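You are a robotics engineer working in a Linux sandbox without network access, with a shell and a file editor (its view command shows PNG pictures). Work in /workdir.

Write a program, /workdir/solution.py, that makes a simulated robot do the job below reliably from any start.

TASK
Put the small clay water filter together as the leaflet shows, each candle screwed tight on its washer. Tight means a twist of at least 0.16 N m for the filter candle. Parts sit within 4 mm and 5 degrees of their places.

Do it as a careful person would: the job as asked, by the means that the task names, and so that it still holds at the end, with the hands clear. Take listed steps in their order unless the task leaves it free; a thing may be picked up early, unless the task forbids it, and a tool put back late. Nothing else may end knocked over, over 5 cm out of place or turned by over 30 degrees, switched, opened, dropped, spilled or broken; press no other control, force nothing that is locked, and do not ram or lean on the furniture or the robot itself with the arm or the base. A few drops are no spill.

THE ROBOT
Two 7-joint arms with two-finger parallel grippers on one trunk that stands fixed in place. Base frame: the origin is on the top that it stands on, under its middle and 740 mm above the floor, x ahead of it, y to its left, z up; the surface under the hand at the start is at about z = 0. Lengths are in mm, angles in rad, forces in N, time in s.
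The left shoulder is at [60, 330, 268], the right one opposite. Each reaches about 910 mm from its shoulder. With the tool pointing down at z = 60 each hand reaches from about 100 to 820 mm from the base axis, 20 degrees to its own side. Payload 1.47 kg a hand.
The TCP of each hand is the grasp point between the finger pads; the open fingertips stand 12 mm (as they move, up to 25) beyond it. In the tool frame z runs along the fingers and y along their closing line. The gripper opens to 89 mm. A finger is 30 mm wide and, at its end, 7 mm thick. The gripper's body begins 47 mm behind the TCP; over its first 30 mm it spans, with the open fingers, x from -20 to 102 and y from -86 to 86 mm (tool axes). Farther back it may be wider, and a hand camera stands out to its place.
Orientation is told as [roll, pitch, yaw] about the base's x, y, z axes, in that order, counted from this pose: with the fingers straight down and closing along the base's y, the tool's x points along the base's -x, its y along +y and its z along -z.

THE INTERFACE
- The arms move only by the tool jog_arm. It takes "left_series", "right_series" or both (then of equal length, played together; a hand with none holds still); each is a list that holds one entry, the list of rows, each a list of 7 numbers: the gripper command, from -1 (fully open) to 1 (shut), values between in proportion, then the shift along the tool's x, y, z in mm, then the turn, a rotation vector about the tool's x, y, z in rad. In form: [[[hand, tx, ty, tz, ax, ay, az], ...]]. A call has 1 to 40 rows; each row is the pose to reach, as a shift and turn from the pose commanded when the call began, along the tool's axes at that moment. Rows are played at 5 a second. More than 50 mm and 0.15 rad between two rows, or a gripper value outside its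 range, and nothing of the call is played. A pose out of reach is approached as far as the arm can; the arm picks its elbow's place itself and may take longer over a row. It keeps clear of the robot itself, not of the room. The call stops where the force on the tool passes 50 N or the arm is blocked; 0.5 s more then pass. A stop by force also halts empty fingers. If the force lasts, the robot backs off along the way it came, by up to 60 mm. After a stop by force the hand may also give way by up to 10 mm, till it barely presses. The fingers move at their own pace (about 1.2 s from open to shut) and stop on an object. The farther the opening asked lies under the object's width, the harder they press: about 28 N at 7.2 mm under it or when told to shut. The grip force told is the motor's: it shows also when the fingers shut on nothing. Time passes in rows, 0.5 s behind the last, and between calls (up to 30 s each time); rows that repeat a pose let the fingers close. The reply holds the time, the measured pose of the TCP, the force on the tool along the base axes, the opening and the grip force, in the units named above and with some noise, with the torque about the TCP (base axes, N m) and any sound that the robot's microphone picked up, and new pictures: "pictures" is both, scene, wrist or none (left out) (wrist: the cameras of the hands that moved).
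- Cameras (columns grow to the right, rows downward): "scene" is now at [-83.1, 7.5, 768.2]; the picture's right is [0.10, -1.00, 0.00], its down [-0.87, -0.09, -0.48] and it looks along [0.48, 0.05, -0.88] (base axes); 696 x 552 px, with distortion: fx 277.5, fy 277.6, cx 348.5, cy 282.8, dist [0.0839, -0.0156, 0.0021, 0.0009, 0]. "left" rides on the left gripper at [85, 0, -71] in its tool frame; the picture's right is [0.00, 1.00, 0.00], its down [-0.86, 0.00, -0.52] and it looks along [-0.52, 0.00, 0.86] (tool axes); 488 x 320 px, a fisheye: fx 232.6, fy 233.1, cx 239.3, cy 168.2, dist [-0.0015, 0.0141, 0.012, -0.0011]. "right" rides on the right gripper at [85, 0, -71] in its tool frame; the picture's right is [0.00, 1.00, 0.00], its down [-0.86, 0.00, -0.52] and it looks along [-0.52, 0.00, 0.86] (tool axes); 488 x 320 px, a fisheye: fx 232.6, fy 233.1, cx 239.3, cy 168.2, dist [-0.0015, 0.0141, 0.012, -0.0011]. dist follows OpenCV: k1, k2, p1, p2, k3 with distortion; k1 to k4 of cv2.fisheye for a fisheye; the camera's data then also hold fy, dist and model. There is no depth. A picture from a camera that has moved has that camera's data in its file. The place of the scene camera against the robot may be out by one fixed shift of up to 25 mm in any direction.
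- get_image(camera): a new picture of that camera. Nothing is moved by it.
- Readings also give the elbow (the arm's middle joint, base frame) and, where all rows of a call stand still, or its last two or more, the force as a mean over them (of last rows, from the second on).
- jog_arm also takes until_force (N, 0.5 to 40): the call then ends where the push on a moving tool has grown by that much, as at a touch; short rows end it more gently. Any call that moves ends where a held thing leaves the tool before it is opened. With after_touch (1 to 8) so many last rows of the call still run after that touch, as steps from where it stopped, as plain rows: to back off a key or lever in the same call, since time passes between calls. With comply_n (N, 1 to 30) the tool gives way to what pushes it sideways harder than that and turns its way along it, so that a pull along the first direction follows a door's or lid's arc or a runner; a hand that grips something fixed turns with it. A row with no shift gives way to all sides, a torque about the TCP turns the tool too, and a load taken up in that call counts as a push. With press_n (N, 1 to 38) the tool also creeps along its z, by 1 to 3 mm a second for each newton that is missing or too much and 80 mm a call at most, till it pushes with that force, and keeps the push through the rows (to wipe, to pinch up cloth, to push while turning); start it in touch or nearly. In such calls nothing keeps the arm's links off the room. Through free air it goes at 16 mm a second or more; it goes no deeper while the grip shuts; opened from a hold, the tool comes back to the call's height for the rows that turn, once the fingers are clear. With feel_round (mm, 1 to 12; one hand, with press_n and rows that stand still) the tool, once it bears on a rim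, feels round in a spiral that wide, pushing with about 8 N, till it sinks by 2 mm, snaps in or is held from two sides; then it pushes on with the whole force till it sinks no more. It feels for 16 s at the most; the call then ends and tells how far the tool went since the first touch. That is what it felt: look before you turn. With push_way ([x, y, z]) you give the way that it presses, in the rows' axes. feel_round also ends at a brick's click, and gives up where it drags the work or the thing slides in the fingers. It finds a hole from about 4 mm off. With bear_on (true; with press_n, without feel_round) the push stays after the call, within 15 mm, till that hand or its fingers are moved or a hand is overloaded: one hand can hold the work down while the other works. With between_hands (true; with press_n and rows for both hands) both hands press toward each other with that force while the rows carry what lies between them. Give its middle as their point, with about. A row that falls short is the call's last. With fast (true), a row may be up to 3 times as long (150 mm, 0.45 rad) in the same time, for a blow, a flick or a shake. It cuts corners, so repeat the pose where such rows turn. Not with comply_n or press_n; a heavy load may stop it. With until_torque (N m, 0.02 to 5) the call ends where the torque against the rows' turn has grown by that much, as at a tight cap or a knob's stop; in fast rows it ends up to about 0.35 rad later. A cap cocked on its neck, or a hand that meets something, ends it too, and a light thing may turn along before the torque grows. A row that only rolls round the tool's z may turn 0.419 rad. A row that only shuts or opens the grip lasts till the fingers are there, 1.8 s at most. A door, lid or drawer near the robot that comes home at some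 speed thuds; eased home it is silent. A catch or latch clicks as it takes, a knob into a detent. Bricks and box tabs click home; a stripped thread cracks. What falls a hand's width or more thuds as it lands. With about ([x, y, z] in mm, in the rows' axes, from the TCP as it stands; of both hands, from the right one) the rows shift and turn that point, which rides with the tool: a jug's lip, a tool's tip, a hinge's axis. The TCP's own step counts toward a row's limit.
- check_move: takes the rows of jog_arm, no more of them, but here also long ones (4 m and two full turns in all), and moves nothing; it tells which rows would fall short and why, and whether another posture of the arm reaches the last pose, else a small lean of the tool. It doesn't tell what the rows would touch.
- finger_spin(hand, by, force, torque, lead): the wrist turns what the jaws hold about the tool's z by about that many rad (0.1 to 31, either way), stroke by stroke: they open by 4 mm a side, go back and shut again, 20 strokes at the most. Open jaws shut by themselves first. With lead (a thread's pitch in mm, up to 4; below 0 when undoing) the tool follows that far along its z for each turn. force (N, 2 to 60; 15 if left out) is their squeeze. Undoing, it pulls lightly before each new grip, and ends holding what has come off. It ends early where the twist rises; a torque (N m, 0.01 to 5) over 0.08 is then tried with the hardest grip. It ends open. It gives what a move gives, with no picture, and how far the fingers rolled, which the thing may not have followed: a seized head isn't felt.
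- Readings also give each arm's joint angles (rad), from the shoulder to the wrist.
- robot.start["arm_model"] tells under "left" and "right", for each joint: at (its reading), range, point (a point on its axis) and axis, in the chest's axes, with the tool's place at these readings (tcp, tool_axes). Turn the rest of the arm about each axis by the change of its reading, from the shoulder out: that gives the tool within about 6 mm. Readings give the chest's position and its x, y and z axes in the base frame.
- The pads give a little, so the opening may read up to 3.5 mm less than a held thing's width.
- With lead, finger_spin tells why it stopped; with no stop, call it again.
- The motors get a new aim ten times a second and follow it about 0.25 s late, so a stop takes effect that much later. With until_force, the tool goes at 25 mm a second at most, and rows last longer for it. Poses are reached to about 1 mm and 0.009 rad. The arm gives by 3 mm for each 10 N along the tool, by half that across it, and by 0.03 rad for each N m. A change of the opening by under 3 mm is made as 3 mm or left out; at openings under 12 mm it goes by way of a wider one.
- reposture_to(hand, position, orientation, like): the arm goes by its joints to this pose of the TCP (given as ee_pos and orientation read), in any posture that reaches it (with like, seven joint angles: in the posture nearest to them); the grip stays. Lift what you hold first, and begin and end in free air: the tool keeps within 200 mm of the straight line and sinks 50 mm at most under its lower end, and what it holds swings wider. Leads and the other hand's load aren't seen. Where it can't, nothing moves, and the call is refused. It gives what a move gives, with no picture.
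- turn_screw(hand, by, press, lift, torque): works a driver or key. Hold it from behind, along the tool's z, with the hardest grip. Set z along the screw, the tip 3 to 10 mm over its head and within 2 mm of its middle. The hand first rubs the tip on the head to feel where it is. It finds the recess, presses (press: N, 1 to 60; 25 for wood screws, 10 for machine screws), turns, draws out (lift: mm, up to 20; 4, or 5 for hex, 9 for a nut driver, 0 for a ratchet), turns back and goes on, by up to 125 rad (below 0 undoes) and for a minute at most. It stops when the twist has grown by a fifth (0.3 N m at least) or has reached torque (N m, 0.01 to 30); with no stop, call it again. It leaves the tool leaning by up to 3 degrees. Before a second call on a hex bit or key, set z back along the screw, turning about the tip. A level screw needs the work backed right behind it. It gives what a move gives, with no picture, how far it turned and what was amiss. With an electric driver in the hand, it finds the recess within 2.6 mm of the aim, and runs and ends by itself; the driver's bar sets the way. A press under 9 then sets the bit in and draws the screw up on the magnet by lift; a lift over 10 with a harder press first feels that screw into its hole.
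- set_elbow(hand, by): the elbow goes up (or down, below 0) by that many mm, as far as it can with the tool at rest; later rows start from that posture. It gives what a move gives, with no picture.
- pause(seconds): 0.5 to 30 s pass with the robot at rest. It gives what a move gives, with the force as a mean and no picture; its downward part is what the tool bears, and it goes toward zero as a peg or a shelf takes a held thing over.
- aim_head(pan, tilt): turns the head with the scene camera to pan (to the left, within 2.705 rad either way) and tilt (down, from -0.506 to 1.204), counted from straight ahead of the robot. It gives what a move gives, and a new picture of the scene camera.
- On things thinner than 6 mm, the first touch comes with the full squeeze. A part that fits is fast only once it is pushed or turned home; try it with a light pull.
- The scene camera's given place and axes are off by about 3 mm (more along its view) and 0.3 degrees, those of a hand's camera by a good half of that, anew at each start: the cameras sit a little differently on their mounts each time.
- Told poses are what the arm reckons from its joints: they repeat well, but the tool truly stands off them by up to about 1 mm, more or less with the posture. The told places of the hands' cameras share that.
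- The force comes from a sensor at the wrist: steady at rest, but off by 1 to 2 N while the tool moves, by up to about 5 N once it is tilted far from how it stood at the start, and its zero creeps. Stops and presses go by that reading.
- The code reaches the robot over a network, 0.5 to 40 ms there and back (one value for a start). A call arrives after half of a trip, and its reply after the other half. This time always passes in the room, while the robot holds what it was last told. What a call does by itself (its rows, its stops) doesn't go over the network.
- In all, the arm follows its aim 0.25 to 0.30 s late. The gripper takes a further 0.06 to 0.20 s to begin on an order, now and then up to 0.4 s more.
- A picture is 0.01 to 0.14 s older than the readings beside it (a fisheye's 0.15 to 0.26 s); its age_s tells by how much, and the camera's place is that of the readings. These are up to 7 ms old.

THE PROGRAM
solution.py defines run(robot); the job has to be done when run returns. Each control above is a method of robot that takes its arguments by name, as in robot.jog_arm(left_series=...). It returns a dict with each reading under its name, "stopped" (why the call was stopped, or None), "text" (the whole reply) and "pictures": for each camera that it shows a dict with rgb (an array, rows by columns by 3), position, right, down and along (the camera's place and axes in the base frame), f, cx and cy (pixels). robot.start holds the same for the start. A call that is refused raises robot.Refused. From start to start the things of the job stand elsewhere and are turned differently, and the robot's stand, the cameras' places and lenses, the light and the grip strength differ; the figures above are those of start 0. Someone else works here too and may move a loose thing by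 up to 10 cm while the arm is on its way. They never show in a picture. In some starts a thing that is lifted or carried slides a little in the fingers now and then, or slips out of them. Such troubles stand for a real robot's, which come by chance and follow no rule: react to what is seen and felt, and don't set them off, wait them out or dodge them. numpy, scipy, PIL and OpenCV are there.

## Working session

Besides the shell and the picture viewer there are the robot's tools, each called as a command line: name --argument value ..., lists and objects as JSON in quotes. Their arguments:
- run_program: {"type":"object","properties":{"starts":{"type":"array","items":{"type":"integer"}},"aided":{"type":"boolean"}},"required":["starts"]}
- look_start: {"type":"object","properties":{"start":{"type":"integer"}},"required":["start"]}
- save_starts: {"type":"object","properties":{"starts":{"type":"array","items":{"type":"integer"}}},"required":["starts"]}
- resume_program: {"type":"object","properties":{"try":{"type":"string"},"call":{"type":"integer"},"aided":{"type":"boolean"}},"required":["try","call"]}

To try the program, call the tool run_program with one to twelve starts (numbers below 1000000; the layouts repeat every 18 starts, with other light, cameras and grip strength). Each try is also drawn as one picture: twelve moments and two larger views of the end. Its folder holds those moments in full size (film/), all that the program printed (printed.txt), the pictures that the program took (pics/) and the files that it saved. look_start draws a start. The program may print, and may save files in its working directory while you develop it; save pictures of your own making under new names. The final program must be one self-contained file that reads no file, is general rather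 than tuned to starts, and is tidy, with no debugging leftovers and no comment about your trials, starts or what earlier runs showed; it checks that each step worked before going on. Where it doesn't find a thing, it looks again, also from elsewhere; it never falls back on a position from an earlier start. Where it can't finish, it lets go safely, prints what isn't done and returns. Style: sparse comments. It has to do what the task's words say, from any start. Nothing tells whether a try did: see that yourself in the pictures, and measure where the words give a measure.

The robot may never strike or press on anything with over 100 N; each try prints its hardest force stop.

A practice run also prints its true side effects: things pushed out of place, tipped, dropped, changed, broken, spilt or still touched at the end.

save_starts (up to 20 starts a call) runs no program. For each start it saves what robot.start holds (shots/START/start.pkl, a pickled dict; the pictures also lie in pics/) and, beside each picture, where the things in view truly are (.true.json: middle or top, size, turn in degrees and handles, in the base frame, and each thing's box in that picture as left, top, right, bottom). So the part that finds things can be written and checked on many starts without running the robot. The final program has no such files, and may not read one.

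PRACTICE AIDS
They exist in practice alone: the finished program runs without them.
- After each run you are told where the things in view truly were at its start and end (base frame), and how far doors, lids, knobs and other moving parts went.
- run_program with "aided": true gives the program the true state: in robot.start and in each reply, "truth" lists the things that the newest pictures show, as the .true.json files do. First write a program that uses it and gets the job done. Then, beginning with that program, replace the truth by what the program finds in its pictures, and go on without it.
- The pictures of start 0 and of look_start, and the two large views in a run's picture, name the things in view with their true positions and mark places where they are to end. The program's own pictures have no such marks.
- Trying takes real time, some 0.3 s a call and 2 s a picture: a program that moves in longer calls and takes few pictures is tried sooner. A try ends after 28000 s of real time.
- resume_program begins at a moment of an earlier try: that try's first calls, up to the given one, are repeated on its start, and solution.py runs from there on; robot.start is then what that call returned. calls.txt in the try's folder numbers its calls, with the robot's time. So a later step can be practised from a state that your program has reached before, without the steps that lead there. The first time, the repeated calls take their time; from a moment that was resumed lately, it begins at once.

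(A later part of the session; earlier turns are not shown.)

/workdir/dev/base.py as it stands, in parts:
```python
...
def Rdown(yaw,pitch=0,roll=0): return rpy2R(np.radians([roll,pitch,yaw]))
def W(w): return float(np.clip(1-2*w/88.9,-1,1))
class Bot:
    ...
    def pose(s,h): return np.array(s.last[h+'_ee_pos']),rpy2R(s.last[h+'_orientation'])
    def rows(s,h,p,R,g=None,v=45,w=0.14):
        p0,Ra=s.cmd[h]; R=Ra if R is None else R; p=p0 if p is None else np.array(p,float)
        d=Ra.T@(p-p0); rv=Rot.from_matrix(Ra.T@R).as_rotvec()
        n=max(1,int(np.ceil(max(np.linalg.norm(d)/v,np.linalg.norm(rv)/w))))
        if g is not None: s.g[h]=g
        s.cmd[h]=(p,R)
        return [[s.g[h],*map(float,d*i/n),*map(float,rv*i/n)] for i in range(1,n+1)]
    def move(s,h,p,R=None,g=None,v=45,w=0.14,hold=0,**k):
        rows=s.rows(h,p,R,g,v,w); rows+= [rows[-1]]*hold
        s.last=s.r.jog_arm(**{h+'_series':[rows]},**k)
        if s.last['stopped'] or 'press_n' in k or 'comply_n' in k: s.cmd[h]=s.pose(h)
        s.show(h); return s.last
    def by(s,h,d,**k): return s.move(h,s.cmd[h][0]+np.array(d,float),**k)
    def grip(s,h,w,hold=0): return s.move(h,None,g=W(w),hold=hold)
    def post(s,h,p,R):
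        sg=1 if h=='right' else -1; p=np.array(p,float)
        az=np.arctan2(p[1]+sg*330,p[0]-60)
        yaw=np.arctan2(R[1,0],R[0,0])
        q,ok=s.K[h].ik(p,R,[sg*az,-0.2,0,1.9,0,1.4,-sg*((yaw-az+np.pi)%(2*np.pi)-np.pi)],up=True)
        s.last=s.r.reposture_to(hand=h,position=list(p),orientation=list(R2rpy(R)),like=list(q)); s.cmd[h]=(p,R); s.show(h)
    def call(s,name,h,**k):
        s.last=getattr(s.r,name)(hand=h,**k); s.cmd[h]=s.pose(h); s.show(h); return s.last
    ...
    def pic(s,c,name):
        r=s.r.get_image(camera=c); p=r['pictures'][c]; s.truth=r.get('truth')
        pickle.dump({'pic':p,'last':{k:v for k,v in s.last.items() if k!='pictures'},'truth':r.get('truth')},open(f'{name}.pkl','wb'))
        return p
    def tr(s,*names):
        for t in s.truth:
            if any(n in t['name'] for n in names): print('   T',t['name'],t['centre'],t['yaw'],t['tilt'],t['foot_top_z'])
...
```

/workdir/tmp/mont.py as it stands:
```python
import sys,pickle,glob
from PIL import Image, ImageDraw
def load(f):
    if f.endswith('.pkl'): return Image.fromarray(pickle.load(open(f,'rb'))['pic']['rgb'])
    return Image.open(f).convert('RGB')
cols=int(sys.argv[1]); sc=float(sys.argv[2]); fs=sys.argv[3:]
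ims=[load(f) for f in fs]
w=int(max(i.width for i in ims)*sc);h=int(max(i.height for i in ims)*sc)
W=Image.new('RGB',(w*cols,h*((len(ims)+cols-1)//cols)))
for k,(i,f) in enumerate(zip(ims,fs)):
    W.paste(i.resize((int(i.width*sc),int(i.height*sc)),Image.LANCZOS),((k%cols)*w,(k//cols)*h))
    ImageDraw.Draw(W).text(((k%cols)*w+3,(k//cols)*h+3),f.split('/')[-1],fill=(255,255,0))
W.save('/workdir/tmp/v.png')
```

run_program --starts '[0,1,2,6,10,13]' --aided true

```text
start 0: the program ran to its end; ended at 30 s after 12 calls; force stops 0; side effects: none; picture: runs/007_start0/film.png
truly, at the start (base frame, mm): candle plate middle [117.0, -145.0, 27.0], turned 45.0 degrees; rubber washer middle [197.0, -327.0, 21.0], turned 45.0 degrees; rubber washer middle [236.0, -287.0, 21.0], turned 45.0 degrees; rubber washer middle [276.0, -247.0, 21.0], turned 45.0 degrees; sealing ring middle [325.0, -134.0, 23.0], turned 45.0 degrees; upper clay pot middle [597.0, 336.0, 71.0], turned 45.0 degrees; clay lid middle [587.0, 127.0, 35.0], turned 45.0 degrees; filter candle middle [771.0, 226.0, 34.0], turned 167.0 degrees; filter candle middle [714.0, 191.0, 58.0], turned 45.0 degrees; filter candle middle [434.0, 265.0, 34.0], turned 45.0 degrees; lower clay pot middle [393.0, 59.0, 85.0], turned 45.0 degrees; filter board middle [407.0, 46.0, 10.0], turned 45.0 degrees
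truly, at the end (base frame, mm): candle plate middle [117.0, -145.0, 27.0], turned 45.0 degrees; rubber washer middle [197.0, -327.0, 21.0], turned 45.0 degrees; rubber washer middle [236.0, -287.0, 21.0], turned 45.0 degrees; rubber washer middle [276.0, -247.0, 21.0], turned 45.0 degrees; sealing ring middle [325.0, -134.0, 23.0], turned 45.0 degrees; upper clay pot middle [597.0, 336.0, 71.0], turned 45.0 degrees; clay lid middle [587.0, 127.0, 35.0], turned 45.0 degrees; filter candle middle [769.0, 227.0, 34.0], turned 167.0 degrees; filter candle middle [714.0, 191.0, 58.0], turned 45.0 degrees; filter candle middle [431.0, 262.0, 34.0], turned 45.0 degrees; lower clay pot middle [393.0, 59.0, 85.0], turned 45.0 degrees; filter board middle [407.0, 46.0, 10.0], turned 45.0 degrees; filter leaflet middle [435.0, 484.0, 133.0], turned 44.0 degrees; yellow t-shirt middle [323.0, 660.0, 32.0], its own corners (two of the hem, then the upper outer ends) [[383.0, 608.0, 1.0], [326.0, 653.0, 1.0], [358.0, 765.0, 1.0], [308.0, 567.0, 1.0]], the middle of its top edge [280.0, 736.0, 5.0], 20% lying open
  [(597, 336, 71, 45, 0), (771, 226, 34, 167, 90), (714, 191, 58, 45, 0), (434, 265, 34, 45, 90)] 
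  [(597, 336, 71, 45, 0), (769, 227, 34, 167, 90), (714, 191, 58, 45, 0), (431, 262, 34, 45, 90)] 
  [(597, 336, 71, 45, 0), (769, 227, 34, 167, 90), (714, 191, 58, 45, 0), (431, 262, 34, 45, 90)]

start 1: the program ran to its end; ended at 30 s after 12 calls; force stops 0; side effects: none; picture: runs/007_start1/film.png
truly, at the start (base frame, mm): candle plate middle [117.0, -145.0, 27.0], turned 45.0 degrees; rubber washer middle [197.0, -327.0, 21.0], turned 45.0 degrees; rubber washer middle [236.0, -287.0, 21.0], turned 45.0 degrees; rubber washer middle [276.0, -247.0, 21.0], turned 45.0 degrees; sealing ring middle [325.0, -134.0, 23.0], turned 45.0 degrees; upper clay pot middle [598.0, 336.0, 71.0], turned 45.0 degrees; clay lid middle [587.0, 127.0, 35.0], turned 45.0 degrees; filter candle middle [740.0, 291.0, 34.0], turned -76.0 degrees; filter candle middle [835.0, 286.0, 22.0], turned 50.0 degrees; filter candle middle [240.0, 22.0, 34.0], turned -107.0 degrees; filter leaflet middle [421.0, 469.0, 133.0], turned 45.0 degrees; yellow t-shirt middle [324.0, 660.0, 32.0], its own corners (two of the hem, then the upper outer ends) [[383.0, 607.0, 1.0], [326.0, 653.0, 1.0], [358.0, 765.0, 1.0], [308.0, 567.0, 1.0]], the middle of its top edge [280.0, 736.0, 5.0], 20% lying open
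truly, at the end (base frame, mm): candle plate middle [118.0, -145.0, 27.0], turned 46.0 degrees; rubber washer middle [197.0, -327.0, 21.0], turned 45.0 degrees; rubber washer middle [236.0, -287.0, 21.0], turned 45.0 degrees; rubber washer middle [276.0, -247.0, 21.0], turned 45.0 degrees; sealing ring middle [325.0, -134.0, 23.0], turned 45.0 degrees; upper clay pot middle [598.0, 336.0, 71.0], turned 45.0 degrees; clay lid middle [587.0, 127.0, 35.0], turned 45.0 degrees; filter candle middle [740.0, 293.0, 34.0], turned -75.0 degrees; filter candle middle [835.0, 286.0, 22.0], turned 50.0 degrees; filter candle middle [240.0, 23.0, 34.0], turned -107.0 degrees; lower clay pot middle [393.0, 59.0, 85.0], turned 45.0 degrees; filter board middle [407.0, 46.0, 10.0], turned 45.0 degrees; filter leaflet middle [421.0, 469.0, 133.0], turned 45.0 degrees; yellow t-shirt middle [324.0, 660.0, 32.0], its own corners (two of the hem, then the upper outer ends) [[383.0, 607.0, 1.0], [326.0, 653.0, 1.0], [358.0, 765.0, 1.0], [308.0, 567.0, 1.0]], the middle of its top edge [280.0, 736.0, 5.0], 20% lying open
  [(598, 336, 71, 45, 0), (740, 291, 34, -76, 90), (835, 286, 22, 50, 90), (240, 22, 34, -107, 90)] 
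  [(598, 336, 71, 45, 0), (740, 293, 34, -75, 90), (835, 286, 22, 50, 90), (240, 23, 34, -107, 90)] 
  [(598, 336, 71, 45, 0), (740, 293, 34, -75, 90), (835, 286, 22, 50, 90), (240, 23, 34, -107, 90)]

start 2: the program ran to its end; ended at 28 s after 12 calls; force stops 0; side effects: none; picture: runs/007_start2/film.png
truly, at the start (base frame, mm): candle plate middle [435.0, -170.0, 27.0], turned 90.0 degrees; rubber washer middle [620.0, -242.0, 21.0], turned 90.0 degrees; rubber washer middle [620.0, -186.0, 21.0], turned 90.0 degrees; rubber washer middle [620.0, -130.0, 21.0], turned 90.0 degrees; sealing ring middle [575.0, -15.0, 23.0], turned 90.0 degrees; upper clay pot middle [485.0, 578.0, 71.0], turned -95.0 degrees; clay lid middle [575.0, 355.0, 35.0], turned 90.0 degrees; filter candle middle [615.0, 570.0, 58.0], turned 90.0 degrees; filter candle middle [653.0, 654.0, 27.0], turned 166.0 degrees; filter candle middle [273.0, 212.0, 23.0], turned 160.0 degrees; lower clay pot middle [486.0, 170.0, 85.0], turned 90.0 degrees; filter leaflet middle [230.0, 460.0, 133.0], turned 90.0 degrees; filter board middle [505.0, 170.0, 10.0], turned 90.0 degrees
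truly, at the end (base frame, mm): candle plate middle [435.0, -170.0, 27.0], turned 90.0 degrees; rubber washer middle [620.0, -242.0, 21.0], turned 90.0 degrees; rubber washer middle [620.0, -186.0, 21.0], turned 90.0 degrees; rubber washer middle [620.0, -130.0, 21.0], turned 90.0 degrees; sealing ring middle [575.0, -15.0, 23.0], turned 90.0 degrees; upper clay pot middle [485.0, 578.0, 71.0], turned -95.0 degrees; clay lid middle [575.0, 355.0, 35.0], turned 90.0 degrees; filter candle middle [615.0, 570.0, 58.0], turned 90.0 degrees; filter candle middle [653.0, 654.0, 27.0], turned 166.0 degrees; filter candle middle [273.0, 212.0, 23.0], turned 160.0 degrees; filter leaflet middle [230.0, 460.0, 133.0], turned 90.0 degrees; lower clay pot middle [486.0, 170.0, 85.0], turned 90.0 degrees; filter board middle [505.0, 170.0, 10.0], turned 90.0 degrees
  [(485, 578, 71, -95, 0), (615, 570, 58, 90, 0), (653, 654, 27, 166, 100), (273, 212, 23, 160, 92)] 
  [(485, 578, 71, -95, 0), (615, 570, 58, 90, 0), (653, 654, 27, 166, 100), (273, 212, 23, 160, 92)] 
  [(485, 578, 71, -95, 0), (615, 570, 58, 90, 0), (653, 654, 27, 166, 100), (273, 212, 23, 160, 92)]

start 6: the program ran to its end; ended at 29 s after 12 calls; force stops 0; side effects: none; picture: runs/007_start6/film.png
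truly, at the start (base frame, mm): candle plate middle [117.0, -145.0, 27.0], turned 45.0 degrees; rubber washer middle [197.0, -327.0, 21.0], turned 45.0 degrees; rubber washer middle [236.0, -287.0, 21.0], turned 45.0 degrees; rubber washer middle [276.0, -247.0, 21.0], turned 45.0 degrees; sealing ring middle [325.0, -134.0, 23.0], turned 45.0 degrees; upper clay pot middle [728.0, 390.0, 68.0], turned -132.0 degrees; clay lid middle [587.0, 127.0, 35.0], turned 45.0 degrees; filter candle middle [687.0, 220.0, 34.0], turned 144.0 degrees; filter candle middle [740.0, 171.0, 34.0], turned -47.0 degrees; filter candle middle [201.0, 61.0, 34.0], turned 173.0 degrees; lower clay pot middle [393.0, 59.0, 85.0], turned 45.0 degrees; filter board middle [407.0, 46.0, 10.0], turned 45.0 degrees; filter leaflet middle [417.0, 445.0, 133.0], turned 45.0 degrees
truly, at the end (base frame, mm): candle plate middle [118.0, -145.0, 27.0], turned 45.0 degrees; rubber washer middle [197.0, -327.0, 21.0], turned 45.0 degrees; rubber washer middle [236.0, -287.0, 21.0], turned 45.0 degrees; rubber washer middle [276.0, -247.0, 21.0], turned 45.0 degrees; sealing ring middle [325.0, -134.0, 23.0], turned 45.0 degrees; upper clay pot middle [728.0, 390.0, 68.0], turned -132.0 degrees; clay lid middle [587.0, 127.0, 35.0], turned 45.0 degrees; filter candle middle [686.0, 221.0, 34.0], turned 144.0 degrees; filter candle middle [738.0, 172.0, 34.0], turned -47.0 degrees; filter candle middle [205.0, 61.0, 34.0], turned 173.0 degrees; lower clay pot middle [393.0, 59.0, 85.0], turned 45.0 degrees; filter board middle [407.0, 46.0, 10.0], turned 45.0 degrees; filter leaflet middle [417.0, 445.0, 133.0], turned 45.0 degrees; yellow t-shirt middle [324.0, 660.0, 32.0], its own corners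 (two of the hem, then the upper outer ends) [[383.0, 607.0, 1.0], [326.0, 653.0, 1.0], [358.0, 765.0, 1.0], [308.0, 567.0, 1.0]], the middle of its top edge [280.0, 736.0, 5.0], 20% lying open
  [(728, 390, 68, -132, 7), (687, 220, 34, 144, 90), (740, 171, 34, -47, 90), (201, 61, 34, 173, 90)] 
  [(728, 390, 68, -132, 7), (686, 221, 34, 144, 90), (738, 172, 34, -47, 90), (205, 61, 34, 173, 91)] 
  [(728, 390, 68, -132, 7), (686, 221, 34, 144, 90), (738, 172, 34, -47, 90), (205, 61, 34, 173, 91)]

start 10: the program ran to its end; ended at 28 s after 12 calls; force stops 0; side effects: none; picture: runs/007_start10/film.png
truly, at the start (base frame, mm): candle plate middle [375.0, -174.0, 27.0], turned 70.0 degrees; rubber washer middle [620.0, -242.0, 21.0], turned 90.0 degrees; rubber washer middle [620.0, -186.0, 21.0], turned 90.0 degrees; rubber washer middle [620.0, -130.0, 21.0], turned 90.0 degrees; sealing ring middle [575.0, -15.0, 23.0], turned 90.0 degrees; upper clay pot middle [435.0, 510.0, 71.0], turned 90.0 degrees; clay lid middle [575.0, 355.0, 35.0], turned 90.0 degrees; filter candle middle [648.0, 518.0, 34.0], turned -129.0 degrees; filter candle middle [558.0, 650.0, 27.0], turned 9.0 degrees; filter candle middle [432.0, 329.0, 34.0], turned 23.0 degrees; lower clay pot middle [486.0, 170.0, 85.0], turned 90.0 degrees; filter leaflet middle [222.0, 481.0, 133.0], turned 91.0 degrees; filter board middle [505.0, 170.0, 10.0], turned 90.0 degrees
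truly, at the end (base frame, mm): candle plate middle [373.0, -175.0, 27.0], turned 71.0 degrees; rubber washer middle [620.0, -242.0, 21.0], turned 90.0 degrees; rubber washer middle [620.0, -186.0, 21.0], turned 90.0 degrees; rubber washer middle [620.0, -130.0, 21.0], turned 90.0 degrees; sealing ring middle [575.0, -15.0, 23.0], turned 90.0 degrees; upper clay pot middle [435.0, 510.0, 71.0], turned 90.0 degrees; clay lid middle [575.0, 355.0, 35.0], turned 90.0 degrees; filter candle middle [647.0, 516.0, 34.0], turned -129.0 degrees; filter candle middle [558.0, 650.0, 27.0], turned 9.0 degrees; filter candle middle [430.0, 329.0, 34.0], turned 23.0 degrees; filter leaflet middle [222.0, 481.0, 133.0], turned 91.0 degrees; lower clay pot middle [486.0, 170.0, 85.0], turned 90.0 degrees
  [(435, 510, 71, 90, 0), (648, 518, 34, -129, 90), (558, 650, 27, 9, 83), (432, 329, 34, 23, 90)] 
  [(435, 510, 71, 90, 0), (647, 516, 34, -129, 90), (558, 650, 27, 9, 83), (430, 329, 34, 23, 90)] 
  [(435, 510, 71, 90, 0), (647, 516, 34, -129, 90), (558, 650, 27, 9, 83), (430, 329, 34, 23, 90)]

start 13: the program ran to its end; ended at 29 s after 12 calls; force stops 0; side effects: none; picture: runs/007_start13/film.png
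truly, at the start (base frame, mm): candle plate middle [435.0, -170.0, 27.0], turned 90.0 degrees; rubber washer middle [620.0, -242.0, 21.0], turned 90.0 degrees; rubber washer middle [620.0, -186.0, 21.0], turned 90.0 degrees; rubber washer middle [620.0, -130.0, 21.0], turned 90.0 degrees; sealing ring middle [575.0, -15.0, 23.0], turned 90.0 degrees; upper clay pot middle [435.0, 510.0, 71.0], turned 90.0 degrees; clay lid middle [575.0, 355.0, 35.0], turned 90.0 degrees; filter candle middle [596.0, 601.0, 34.0], turned -53.0 degrees; filter candle middle [529.0, 637.0, 28.0], turned 176.0 degrees; filter candle middle [411.0, 304.0, 34.0], turned 14.0 degrees; lower clay pot middle [486.0, 170.0, 85.0], turned 90.0 degrees; filter leaflet middle [224.0, 455.0, 133.0], turned 89.0 degrees; filter board middle [505.0, 170.0, 10.0], turned 90.0 degrees
truly, at the end (base frame, mm): candle plate middle [435.0, -170.0, 27.0], turned 90.0 degrees; rubber washer middle [620.0, -242.0, 21.0], turned 90.0 degrees; rubber washer middle [620.0, -186.0, 21.0], turned 90.0 degrees; rubber washer middle [620.0, -130.0, 21.0], turned 90.0 degrees; sealing ring middle [575.0, -15.0, 23.0], turned 90.0 degrees; upper clay pot middle [435.0, 510.0, 71.0], turned 90.0 degrees; clay lid middle [575.0, 355.0, 35.0], turned 90.0 degrees; filter candle middle [596.0, 601.0, 34.0], turned -53.0 degrees; filter candle middle [529.0, 637.0, 28.0], turned 176.0 degrees; filter candle middle [411.0, 304.0, 34.0], turned 14.0 degrees; filter leaflet middle [224.0, 455.0, 133.0], turned 89.0 degrees; lower clay pot middle [486.0, 170.0, 85.0], turned 90.0 degrees; filter board middle [505.0, 170.0, 10.0], turned 90.0 degrees
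  [(435, 510, 71, 90, 0), (596, 601, 34, -53, 89), (529, 637, 28, 176, 102), (411, 304, 34, 14, 90)] 
  [(435, 510, 71, 90, 0), (596, 601, 34, -53, 89), (529, 637, 28, 176, 102), (411, 304, 34, 14, 90)] 
  [(435, 510, 71, 90, 0), (596, 601, 34, -53, 89), (529, 637, 28, 176, 102), (411, 304, 34, 14, 90)]
```

```bash
cd /workdir; cat dev/base.py dev/kin0.py > solution.py; cat >> solution.py <<'E'
def run(robot):
    b=Bot(robot); sh=b.show; b.show=lambda h:0
    b.post('right',[400,-250,350],Rdown(180))
    b.post('left',[400,400,380],Rdown(200))
    b.move('right',[435,-252,100],g=W(28))
    b.move('right',[435,-252,51],v=20)
    b.grip('right',0)
    b.by('right',[0,0,170]); b.move('right',[455,88,215]); b.cmd['right']=b.pose('right')
    b.move('right',[455,88,170],until_force=3,v=3)
    b.grip('right',22); b.by('right',[0,0,60]); b.show=sh
    for i,(y,st) in enumerate([(-130,(413,170)),(-186,(476,206.4)),(-242,(476,133.6))]):
        b.move('right',[560,-100,230],Rdown(180))
        b.move('right',[620,y,90],Rdown(180 if i else 90),g=W(50)); b.cmd['right']=b.pose('right')
        b.move('right',[620,y,43.8 if i else 42],v=20,hold=1)
        b.pic('right',f'w{i}a')
        b.grip('right',[32,30,27][i],hold=2)
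        b.move('right',[560,-100,230],Rdown(180+20*i)); 
        b.move('right',[*st,225],hold=1); b.cmd['right']=b.pose('right')
        b.move('right',[*st,210],hold=2); b.pic('right',f'w{i}b'); b.tr('washer','plate')
        b.move('right',[*st,180],until_force=3,v=3)
        b.by('right',[0,0,1])
        b.grip('right',43); b.by('right',[0,0,35],hold=1); b.pic('right',f'w{i}c'); b.tr('washer','plate')
        b.show=lambda h:0
        if i==0: b.show=sh
    b.show=sh
    b.move('right',[400,-200,300],Rdown(180))
    b.move('left',[615,570,200],Rdown(270),g=W(70))
    b.move('left',[615,570,93],v=20,hold=1); b.pic('left','c0')
    b.grip('left',0,hold=2)
    b.move('left',[615,570,300],hold=3)
    b.move('left',[476,206.4,300],Rdown(180),hold=2); b.cmd['left']=b.pose('left')
    b.move('left',[476,206.4,275],hold=2); b.pic('left','c1'); b.tr('candle')
E
```

```text
(no output)
```

run_program --starts '[2]' --aided true

```text
start 2: the program ran to its end; ended at 91 s after 61 calls; force stops 0; side effects: filter candle0 is still touched; picture: runs/008_start2/film.png
truly, at the start (base frame, mm): candle plate middle [435.0, -170.0, 27.0], turned 90.0 degrees; rubber washer middle [620.0, -242.0, 21.0], turned 90.0 degrees; rubber washer middle [620.0, -186.0, 21.0], turned 90.0 degrees; rubber washer middle [620.0, -130.0, 21.0], turned 90.0 degrees; sealing ring middle [575.0, -15.0, 23.0], turned 90.0 degrees; upper clay pot middle [485.0, 578.0, 71.0], turned -95.0 degrees; clay lid middle [575.0, 355.0, 35.0], turned 90.0 degrees; filter candle middle [615.0, 570.0, 58.0], turned 90.0 degrees; filter candle middle [653.0, 654.0, 27.0], turned 166.0 degrees; filter candle middle [273.0, 212.0, 23.0], turned 160.0 degrees; lower clay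 pot middle [486.0, 170.0, 85.0], turned 90.0 degrees; filter leaflet middle [230.0, 460.0, 133.0], turned 90.0 degrees; filter board middle [505.0, 170.0, 10.0], turned 90.0 degrees
truly, at the end (base frame, mm): candle plate middle [456.0, 170.0, 164.0], turned 90.0 degrees; rubber washer middle [477.0, 134.0, 163.0], turned 121.0 degrees; rubber washer middle [477.0, 206.0, 163.0], turned 109.0 degrees; rubber washer middle [414.0, 169.0, 163.0], turned 180.0 degrees; sealing ring middle [575.0, -15.0, 23.0], turned 90.0 degrees; upper clay pot middle [485.0, 578.0, 71.0], turned -95.0 degrees; clay lid middle [575.0, 355.0, 35.0], turned 90.0 degrees; filter candle middle [475.0, 206.0, 236.0], turned 0.0 degrees; filter candle middle [653.0, 654.0, 27.0], turned 166.0 degrees; filter candle middle [273.0, 212.0, 23.0], turned 160.0 degrees; lower clay pot middle [486.0, 170.0, 85.0], turned 90.0 degrees; filter board middle [505.0, 170.0, 10.0], turned 90.0 degrees; filter leaflet middle [230.0, 460.0, 133.0], turned 90.0 degrees
149.0, 179.0]
   T rubber washer [620.0, -242.0, 21.0] 90.0 0 [19.0, 23.0]
   T rubber washer [478.0, 205.0, 186.0] 109.0 1 [184.0, 188.0]
   T rubber washer [413.0, 169.0, 171.0] -180.0 18 [164.0, 179.0]
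r 54.1 [476.3, 206.1, 186.7] [   0.2    0.1 -160.4] F [0.0, 0.0, 0.6] M [0.01, -0.01, -0.01] w 36.1 12.9 stopped in row 11 (right hand): the force on the tool changed by as much as was asked; the commanded pose now  
r 54.9 [476.1, 206.1, 187.5] [   0.3    0.1 -160.4] F [-0.2, -0.3, -0.3] M [0.04, -0.01, -0.01] w 36.1 13.4  
r 55.8 [476.1, 206.1, 187.4] [   0.3    0.1 -160.4] F [-0.05, 0.02, -0.31] M [-0.03, 0.01, 0.0] w 43.1 0.1  
r 56.9 [476.2, 205.9, 222.7] [   0.2    0.1 -160.4] F [0.2, 0.2, 0.3] M [-0.03, 0.03, -0.01] w 43.1 0.0  
   T candle plate [456.0, 170.0, 164.0] 90.0 0 [149.0, 179.0]
   T rubber washer [620.0, -242.0, 21.0] 90.0 0 [19.0, 23.0]
   T rubber washer [477.0, 206.0, 163.0] 109.0 0 [161.0, 165.0]
   T rubber washer [414.0, 170.0, 171.0] -180.0 17 [163.0, 179.0]
   T candle plate [456.0, 170.0, 164.0] 90.0 0 [149.0, 179.0]
   T rubber washer [477.0, 134.0, 187.0] 122.0 0 [185.0, 189.0]
   T rubber washer [477.0, 206.0, 163.0] 109.0 0 [161.0, 165.0]
   T rubber washer [414.0, 169.0, 163.0] 180.0 0 [161.0, 165.0]
   T candle plate [456.0, 170.0, 164.0] 90.0 0 [149.0, 179.0]
   T rubber washer [477.0, 134.0, 163.0] 121.0 0 [161.0, 165.0]
   T rubber washer [477.0, 206.0, 163.0] 109.0 0 [161.0, 165.0]
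   T rubber washer [414.0, 169.0, 163.0] 180.0 0 [161.0, 165.0]
r 77.0 [399.5, -200.4, 300.8] [   0.2    0.1 -179.8] F [0.3, 0.5, 0.3] M [-0.08, 0.05, 0.0] w 42.5 0.0  
l 80.1 [615.0, 570.6, 201.8] [  0.3   0.2 -89.8] F [-0.2, 0.1, 0.3] M [-0.01, -0.03, 0.0] w 70.0 0.1  
l 82.1 [618.9, 570.8, 103.1] [  0.1   0.4 -90. ] F [4.1, -0.7, 10.4] M [0.02, 0.6, 0.05] w 70.0 0.6  
l 84.0 [615.5, 571.2, 97.2] [ -0.3   0.2 -89.7] F [1.2, -0.24, 6.32] M [-0.05, 0.29, -0.01] w 44.0 21.6  
l 87.0 [614.8, 570.9, 300.5] [  0.1   0.3 -89.6] F [-0.45, 0.06, -0.81] M [0.0, -0.02, 0.0] w 44.0 21.3  
l 90.3 [477.4, 206.8, 299.9] [  -0.1    0.  -179.4] F [-0.45, -0.35, -1.29] M [0.0, -0.03, 0.0] w 44.0 21.7  
l 91.5 [476.3, 206.7, 275.4] [  -0.1    0.1 -179.6] F [-0.06, -0.04, -1.48] M [0.02, -0.05, 0.0] w 44.0 21.7  
   T candle plate [456.0, 170.0, 164.0] 90.0 0 [149.0, 179.0]
   T filter candle [475.0, 206.0, 236.0] 0.0 0 [190.0, 281.0]
   T filter candle [653.0, 654.0, 27.0] 166.0 100 [-6.0, 60.0]
   T filter candle [273.0, 212.0, 23.0] 160.0 92 [-9.0, 56.0]
```

```bash
cd /workdir; cd $(ls -d runs/* | tail -1); head -n -14 printed.txt | cut -c1-200; tail -2 calls.txt; python3 ../../tmp/mont.py 3 1.35 w0a.pkl w0b.pkl w1b.pkl w2c.pkl c0.pkl c1.pkl
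```

```text
r 21.1 [559.3, -100.0, 230.7] [   0.2    0.1 -179.8] F [-0.3, 0.0, 0.0] M [0.0, -0.04, -0.01] w 22.0 0.1  
r 24.1 [620.3, -130.5, 91.0] [ 0.   0.5 89.7] F [0.2, 0.8, 0.1] M [-0.11, 0.04, 0.0] w 49.9 0.1  
r 25.4 [620.1, -129.6, 42.1] [ 0.   0.5 89.9] F [-0.1, 0.2, 0.1] M [-0.03, -0.01, 0.0] w 49.9 0.0  
r 27.0 [620.1, -129.6, 42.3] [ 0.   0.5 89.9] F [-0.2, 0.18, 0.62] M [-0.05, 0.0, -0.01] w 33.2 2.0  
r 29.9 [558.5, -101.0, 230.6] [  -0.2    0.1 -179.8] F [-0.5, 0.1, -0.4] M [-0.03, -0.04, -0.01] w 33.2 1.7  
r 32.2 [411.0, 168.6, 226.5] [  -0.2    0.2 -179.7] F [-0.3, 0.0, 0.3] M [0.0, -0.03, -0.01] w 33.2 1.9  
r 33.4 [412.7, 169.8, 210.0] [  -0.3    0.2 -179.7] F [0.09, 0.38, -0.19] M [-0.05, 0.0, -0.01] w 33.2 2.6  
   T candle plate [455.0, 168.0, 164.0] 90.0 0 [149.0, 179.0]
   T rubber washer [620.0, -242.0, 21.0] 90.0 0 [19.0, 23.0]
   T rubber washer [620.0, -186.0, 21.0] 90.0 0 [19.0, 23.0]
   T rubber washer [413.0, 170.0, 189.0] -180.0 0 [186.0, 191.0]
r 35.2 [413.1, 169.8, 198.5] [  -0.2    0.2 -179.7] F [-0.7, 0.3, 0.3] M [-0.04, -0.09, -0.01] w 34.1 3.6 stopped in row 6 (right hand): the force on the tool changed by as much as was asked; the comm
r 35.9 [413.0, 170.0, 200.0] [  -0.3    0.2 -179.7] F [-0.2, 0.1, 0.4] M [-0.01, -0.02, 0.0] w 34.1 4.6  
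r 37.1 [413.0, 170.0, 200.0] [  -0.3    0.2 -179.7] F [-0.12, 0.19, 0.31] M [-0.05, -0.02, -0.01] w 43.1 0.0  
r 38.0 [412.8, 169.5, 235.2] [  -0.3    0.2 -179.7] F [0.1, 0.1, 0.2] M [-0.01, 0.03, 0.0] w 43.1 0.1  
   T candle plate [455.0, 169.0, 164.0] 90.0 0 [149.0, 179.0]
   T rubber washer [620.0, -242.0, 21.0] 90.0 0 [19.0, 23.0]
   T rubber washer [620.0, -186.0, 21.0] 90.0 0 [19.0, 23.0]
   T rubber washer [413.0, 169.0, 171.0] -180.0 19 [163.0, 179.0]
r 40.0 [560.0, -99.9, 230.0] [  -0.3   -0.2 -179.7] F [-0.1, 0.2, 0.3] M [-0.03, 0.01, -0.01] w 43.1 0.0  
r 42.1 [620.4, -185.2, 89.7] [  -0.2   -0.2 -179.7] F [0.1, 0.4, -0.1] M [-0.06, 0.04, -0.01] w 49.9 0.0  
r 43.4 [619.4, -185.6, 43.6] [  -0.2   -0.2 -179.7] F [-0.1, 0.2, 0.3] M [-0.03, 0.0, -0.01] w 49.9 0.0  
r 45.5 [619.5, -185.6, 45.1] [  -0.2   -0.2 -179.7] F [-0.8, 0.02, 1.43] M [-0.01, 0.01, -0.01] w 32.8 6.6  
r 48.0 [559.8, -100.1, 229.1] [   0.3    0.1 -160.4] F [-0.1, 0.0, 0.2] M [0.01, 0.01, -0.01] w 32.8 7.2  
r 50.3 [476.7, 207.6, 223.4] [   0.3    0.1 -160.4] F [0.1, 0.5, 0.2] M [-0.07, 0.03, -0.02] w 32.8 6.8  
r 51.5 [476.7, 205.6, 210.4] [   0.2    0.1 -160.4] F [0.09, 0.59, -0.17] M [-0.09, -0.04, -0.01] w 32.8 6.8  
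   T candle plate [455.0, 169.0, 164.0] 90.0 0 [149.0, 179.0]
   T rubber washer [620.0, -242.0, 21.0] 90.0 0 [19.0, 23.0]
   T rubber washer [478.0, 205.0, 186.0] 109.0 1 [184.0, 188.0]
   T rubber washer [413.0, 169.0, 171.0] -180.0 18 [164.0, 179.0]
r 54.1 [476.3, 206.1, 186.7] [   0.2    0.1 -160.4] F [0.0, 0.0, 0.6] M [0.01, -0.01, -0.01] w 36.1 12.9 stopped in row 11 (right hand): the force on the tool changed by as much as was asked; the comm
r 54.9 [476.1, 206.1, 187.5] [   0.3    0.1 -160.4] F [-0.2, -0.3, -0.3] M [0.04, -0.01, -0.01] w 36.1 13.4  
r 55.8 [476.1, 206.1, 187.4] [   0.3    0.1 -160.4] F [-0.05, 0.02, -0.31] M [-0.03, 0.01, 0.0] w 43.1 0.1  
r 56.9 [476.2, 205.9, 222.7] [   0.2    0.1 -160.4] F [0.2, 0.2, 0.3] M [-0.03, 0.03, -0.01] w 43.1 0.0  
   T candle plate [456.0, 170.0, 164.0] 90.0 0 [149.0, 179.0]
   T rubber washer [620.0, -242.0, 21.0] 90.0 0 [19.0, 23.0]
   T rubber washer [477.0, 206.0, 163.0] 109.0 0 [161.0, 165.0]
   T rubber washer [414.0, 170.0, 171.0] -180.0 17 [163.0, 179.0]
   T candle plate [456.0, 170.0, 164.0] 90.0 0 [149.0, 179.0]
   T rubber washer [477.0, 134.0, 187.0] 122.0 0 [185.0, 189.0]
   T rubber washer [477.0, 206.0, 163.0] 109.0 0 [161.0, 165.0]
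   T rubber washer [414.0, 169.0, 163.0] 180.0 0 [161.0, 165.0]
   T candle plate [456.0, 170.0, 164.0] 90.0 0 [149.0, 179.0]
60 91.5 s jog_arm
61 91.5 s get_image
```

View /workdir/tmp/v.png

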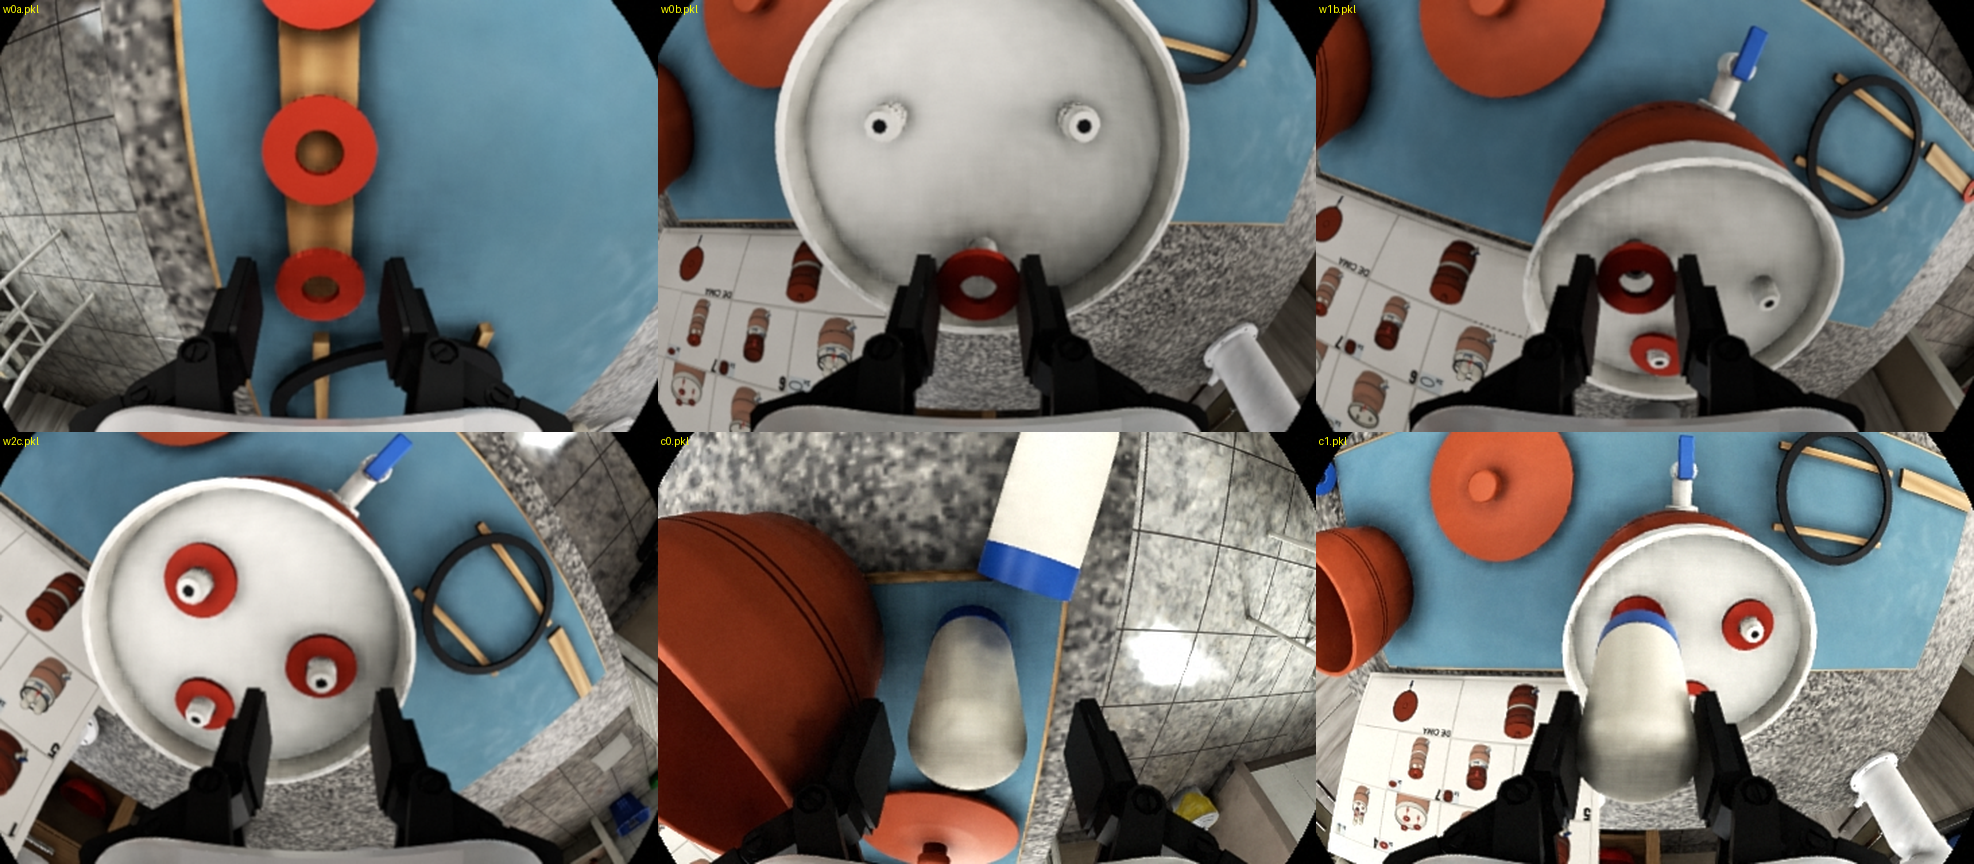

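```bash
cd /workdir; cat dev/base.py dev/kin0.py > solution.py; cat >> solution.py <<'E'
def run(robot):
    b=Bot(robot); b.g['left']=1
    def T():
        print('    ',[(t['name'][:7],*map(int,t['centre']),int(t['yaw']),t['tilt']) for t in b.last['truth'] if t['centre'][2]>150])
    b.move('left',[477.5,206.4,270],hold=1)
    b.move('left',[477.5,206.4,240],until_force=5,v=2);T()
    b.pic('left','s0')
    for i in range(7):
        r=b.call('finger_spin','left',by=6.0,force=20,torque=0.25,lead=2.0);T()
        if i==0: print(r['text'])
    b.pic('left','s1')
E
```

```text
(no output)
```

resume_program --try "runs/008_start2" --call 61 --aided true

```text
start 2: the program ran to its end; ended at 238 s after 11 calls; force stops 0; side effects: none; picture: runs/009_start2/film.png
truly, at the start (base frame, mm): candle plate middle [435.0, -170.0, 27.0], turned 90.0 degrees; rubber washer middle [620.0, -242.0, 21.0], turned 90.0 degrees; rubber washer middle [620.0, -186.0, 21.0], turned 90.0 degrees; rubber washer middle [620.0, -130.0, 21.0], turned 90.0 degrees; sealing ring middle [575.0, -15.0, 23.0], turned 90.0 degrees; upper clay pot middle [485.0, 578.0, 71.0], turned -95.0 degrees; clay lid middle [575.0, 355.0, 35.0], turned 90.0 degrees; filter candle middle [615.0, 570.0, 58.0], turned 90.0 degrees; filter candle middle [653.0, 654.0, 27.0], turned 166.0 degrees; filter candle middle [273.0, 212.0, 23.0], turned 160.0 degrees; lower clay pot middle [486.0, 170.0, 85.0], turned 90.0 degrees; filter leaflet middle [230.0, 460.0, 133.0], turned 90.0 degrees; filter board middle [505.0, 170.0, 10.0], turned 90.0 degrees
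truly, at the end (base frame, mm): candle plate middle [452.0, 170.0, 164.0], turned 47.0 degrees; rubber washer middle [442.0, 129.0, 163.0], turned 76.0 degrees; rubber washer middle [493.0, 182.0, 163.0], turned 66.0 degrees; rubber washer middle [421.0, 198.0, 163.0], turned 136.0 degrees; sealing ring middle [575.0, -15.0, 23.0], turned 90.0 degrees; upper clay pot middle [485.0, 578.0, 71.0], turned -95.0 degrees; clay lid middle [575.0, 355.0, 35.0], turned 90.0 degrees; filter candle middle [493.0, 182.0, 210.0], turned -97.0 degrees; filter candle middle [653.0, 654.0, 27.0], turned 166.0 degrees; filter candle middle [273.0, 212.0, 23.0], turned 160.0 degrees; lower clay pot middle [485.0, 169.0, 85.0], turned 89.0 degrees; filter board middle [505.0, 170.0, 10.0], turned 90.0 degrees; filter leaflet middle [230.0, 460.0, 133.0], turned 90.0 degrees
.01]
right_gripper_width: 42.5
right_grasp_force: 0.2
right_joint angles: [0.215, -0.394, 0.127, 2.217, 0.047, 1.316, 0.318]
right_elbow: [-5.0, -337.0, 559.1]
chest position: [0.2, 0.1, 267.9]
chest axes: [[1.0, 0.0, 0.0], [0.0, 1.0, 0.0], [0.0, 0.0, 1.0]]
head pan, tilt: [0.356, 0.937]
fingers rolled: 6.004
strokes: 3
l 144.3 [479.5, 205.5, 253.2] [-0.2  0.  32.5] F [0.1, 0.0, 0.0] M [-0.05, -0.01, 0.0] w 65.1 0.1  {'fingers rolled': 6.004, 'strokes': 3}
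     [('candle ', 454, 171, 164, 83, 0), ('rubber ', 470, 133, 163, 114, 0), ('rubber ', 479, 205, 163, 102, 0), ('rubber ', 412, 175, 163, 173, 0), ('filter ', 479, 205, 213, 32, 0)]
l 173.9 [479.4, 204.9, 252.3] [ 0.1  0.2 48.5] F [-0.33, -0.12, 0.06] M [0.02, -0.04, -0.01] w 65.1 0.0  {'fingers rolled': 6.004, 'strokes': 3}
     [('candle ', 454, 171, 164, 83, 0), ('rubber ', 471, 133, 163, 114, 0), ('rubber ', 479, 205, 163, 103, 0), ('rubber ', 413, 175, 163, 173, 0), ('filter ', 479, 205, 211, 49, 0)]
l 199.0 [480.2, 203.2, 253.7] [  0.9   0.3 163.4] F [0.03, -0.31, -0.14] M [0.06, 0.01, -0.01] w 66.0 0.0 the twist at the wrist rose to the torque asked for {'fingers rolled': 1.728, 'strokes': 3}
     [('candle ', 454, 171, 164, 77, 0), ('rubber ', 466, 130, 163, 107, 0), ('rubber ', 483, 201, 163, 96, 0), ('rubber ', 413, 180, 163, 166, 0), ('filter ', 482, 202, 210, -66, 0)]
l 212.2 [481.4, 200.1, 256.3] [  1.4   0.9 151.5] F [-0.11, -0.01, -0.44] M [-0.02, -0.02, -0.01] w 65.1 0.0 the twist at the wrist rose to the torque asked for {'fingers rolled': 0.035, 'strokes': 2}
     [('candle ', 453, 171, 164, 68, 0), ('rubber ', 459, 129, 163, 98, 0), ('rubber ', 486, 197, 163, 88, 0), ('rubber ', 414, 186, 163, 158, 0), ('filter ', 486, 197, 210, -75, 0)]
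l 225.2 [482.3, 198.3, 258.2] [  2.    1.8 138.2] F [-0.15, -0.04, -0.17] M [0.03, -0.01, 0.0] w 66.0 0.1 the twist at the wrist rose to the torque asked for {'fingers rolled': 0.122, 'strokes': 2}
     [('candle ', 454, 169, 164, 61, 0), ('rubber ', 454, 127, 163, 91, 0), ('rubber ', 490, 191, 163, 80, 0), ('rubber ', 417, 189, 163, 150, 0), ('filter ', 490, 191, 210, -83, 0)]
l 238.4 [484.8, 196.4, 259.5] [  0.7   2.7 117.3] F [-0.04, 0.14, -0.02] M [0.0, -0.01, 0.01] w 65.6 0.1 the twist at the wrist rose to the torque asked for {'fingers rolled': 0.14, 'strokes': 2}
     [('candle ', 452, 170, 164, 47, 0), ('rubber ', 442, 129, 163, 76, 0), ('rubber ', 493, 182, 163, 66, 0), ('rubber ', 421, 198, 163, 136, 0), ('filter ', 493, 182, 210, -97, 0)]
```

```bash
cd /workdir; cd $(ls -d runs/* | tail -1); head -n 22 printed.txt | cut -c1-420
```

```text
l 92.4 [477.3, 206.0, 269.6] [  -0.1    0.1 -179.7] F [-0.3, 0.1, -1.1] M [-0.01, -0.04, 0.0] w 44.0 21.4  
l 95.0 [477.2, 206.1, 256.4] [  -0.3    0.1 -179.7] F [-0.2, 0.2, 0.4] M [0.1, 0.01, 0.0] w 44.0 21.4 stopped in row 10 (left hand): the force on the tool changed by as much as was asked; the commanded pose now l 
     [('candle ', 455, 170, 164, 90, 0), ('rubber ', 476, 133, 163, 121, 0), ('rubber ', 476, 206, 163, 109, 0), ('rubber ', 413, 169, 163, 180, 0), ('filter ', 476, 206, 217, 0, 0)]
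l 115.0 [479.2, 205.9, 255.1] [-0.3 -0.1 16.3] F [-0.08, 0.04, -0.09] M [0.0, -0.05, 0.0] w 65.1 0.1  {'fingers rolled': 6.004, 'strokes': 3}
     [('candle ', 454, 171, 164, 85, 0), ('rubber ', 471, 133, 163, 116, 0), ('rubber ', 478, 205, 163, 104, 0), ('rubber ', 412, 174, 163, 174, 0), ('filter ', 478, 205, 215, 16, 0)]
time_s: 115.0
left_ee_pos: [479.2, 205.9, 255.1]
left_orientation: [-0.005, -0.002, 0.284]
left_contact_force: [-0.4, 0.1, -0.1]
left_mean force: [-0.08, 0.04, -0.09]
left_moment: [0.0, -0.05, 0.0]
left_gripper_width: 65.1
left_grasp_force: 0.1
left_joint angles: [0.257, -0.129, 0.03, 2.105, 0.007, 1.161, -2.574]
left_elbow: [74.0, 325.0, 564.9]
right_ee_pos: [400.1, -200.2, 300.7]
right_orientation: [0.002, 0.001, -3.14]
right_contact_force: [0.2, 0.9, 0.2]
right_mean force: [0.0, 0.89, 0.09]
right_moment: [-0.14, 0.05, -0.01]
right_gripper_width: 42.5
right_grasp_force: 0.2
```

```bash
cd /workdir; cat dev/base.py dev/kin0.py > solution.py; cat >> solution.py <<'E'
def run(robot):
    b=Bot(robot); b.g['left']=1; h='left'; sh=b.show; b.show=lambda h:0
    def T(tag=''):
        L=b.last;t={x['name']:x for x in L['truth'] if x['centre'][2]>150}
        p,c=t['candle plate'],t['filter candle']
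        print(tag,L['time_s'],L['left_ee_pos'],'q7',L['left_joint angles'][6],'F',L['left_contact_force'],'Mz',L['left_moment'][2],'pl',p['centre'][:2],p['yaw'],'c',c['centre'][2],c['yaw'],'rel',(c['yaw']-p['yaw']+180)%360-180,(L['stopped'] or '')[:60],L.get('heard',''))
    def roll(a,step=0.4,hold=0,**k):
        n=int(np.ceil(abs(a)/step));rows=[[b.g[h],0,0,0,0,0,a*i/n] for i in range(1,n+1)]
        b.last=robot.jog_arm(left_series=[rows+[rows[-1]]*hold],**k); b.cmd[h]=b.pose(h)
    b.move('left',[477.5,206.4,270],hold=1)
    b.move('left',[477.5,206.4,240],until_force=5,v=2);T()
    for i in range(6):
        q7=b.last['left_joint angles'][6]
        roll(q7+2.5,press_n=10,until_torque=0.10);T('turn')
        if b.last['stopped']: break
        b.grip(h,52);T('open')
        roll(b.last['left_joint angles'][6]-2.5);
        b.grip(h,0);T('shut')
    for i in range(26):
        roll(0.06,hold=2,press_n=15);T('step')
        if 'heard' in b.last: break
E
```

```text
(no output)
```

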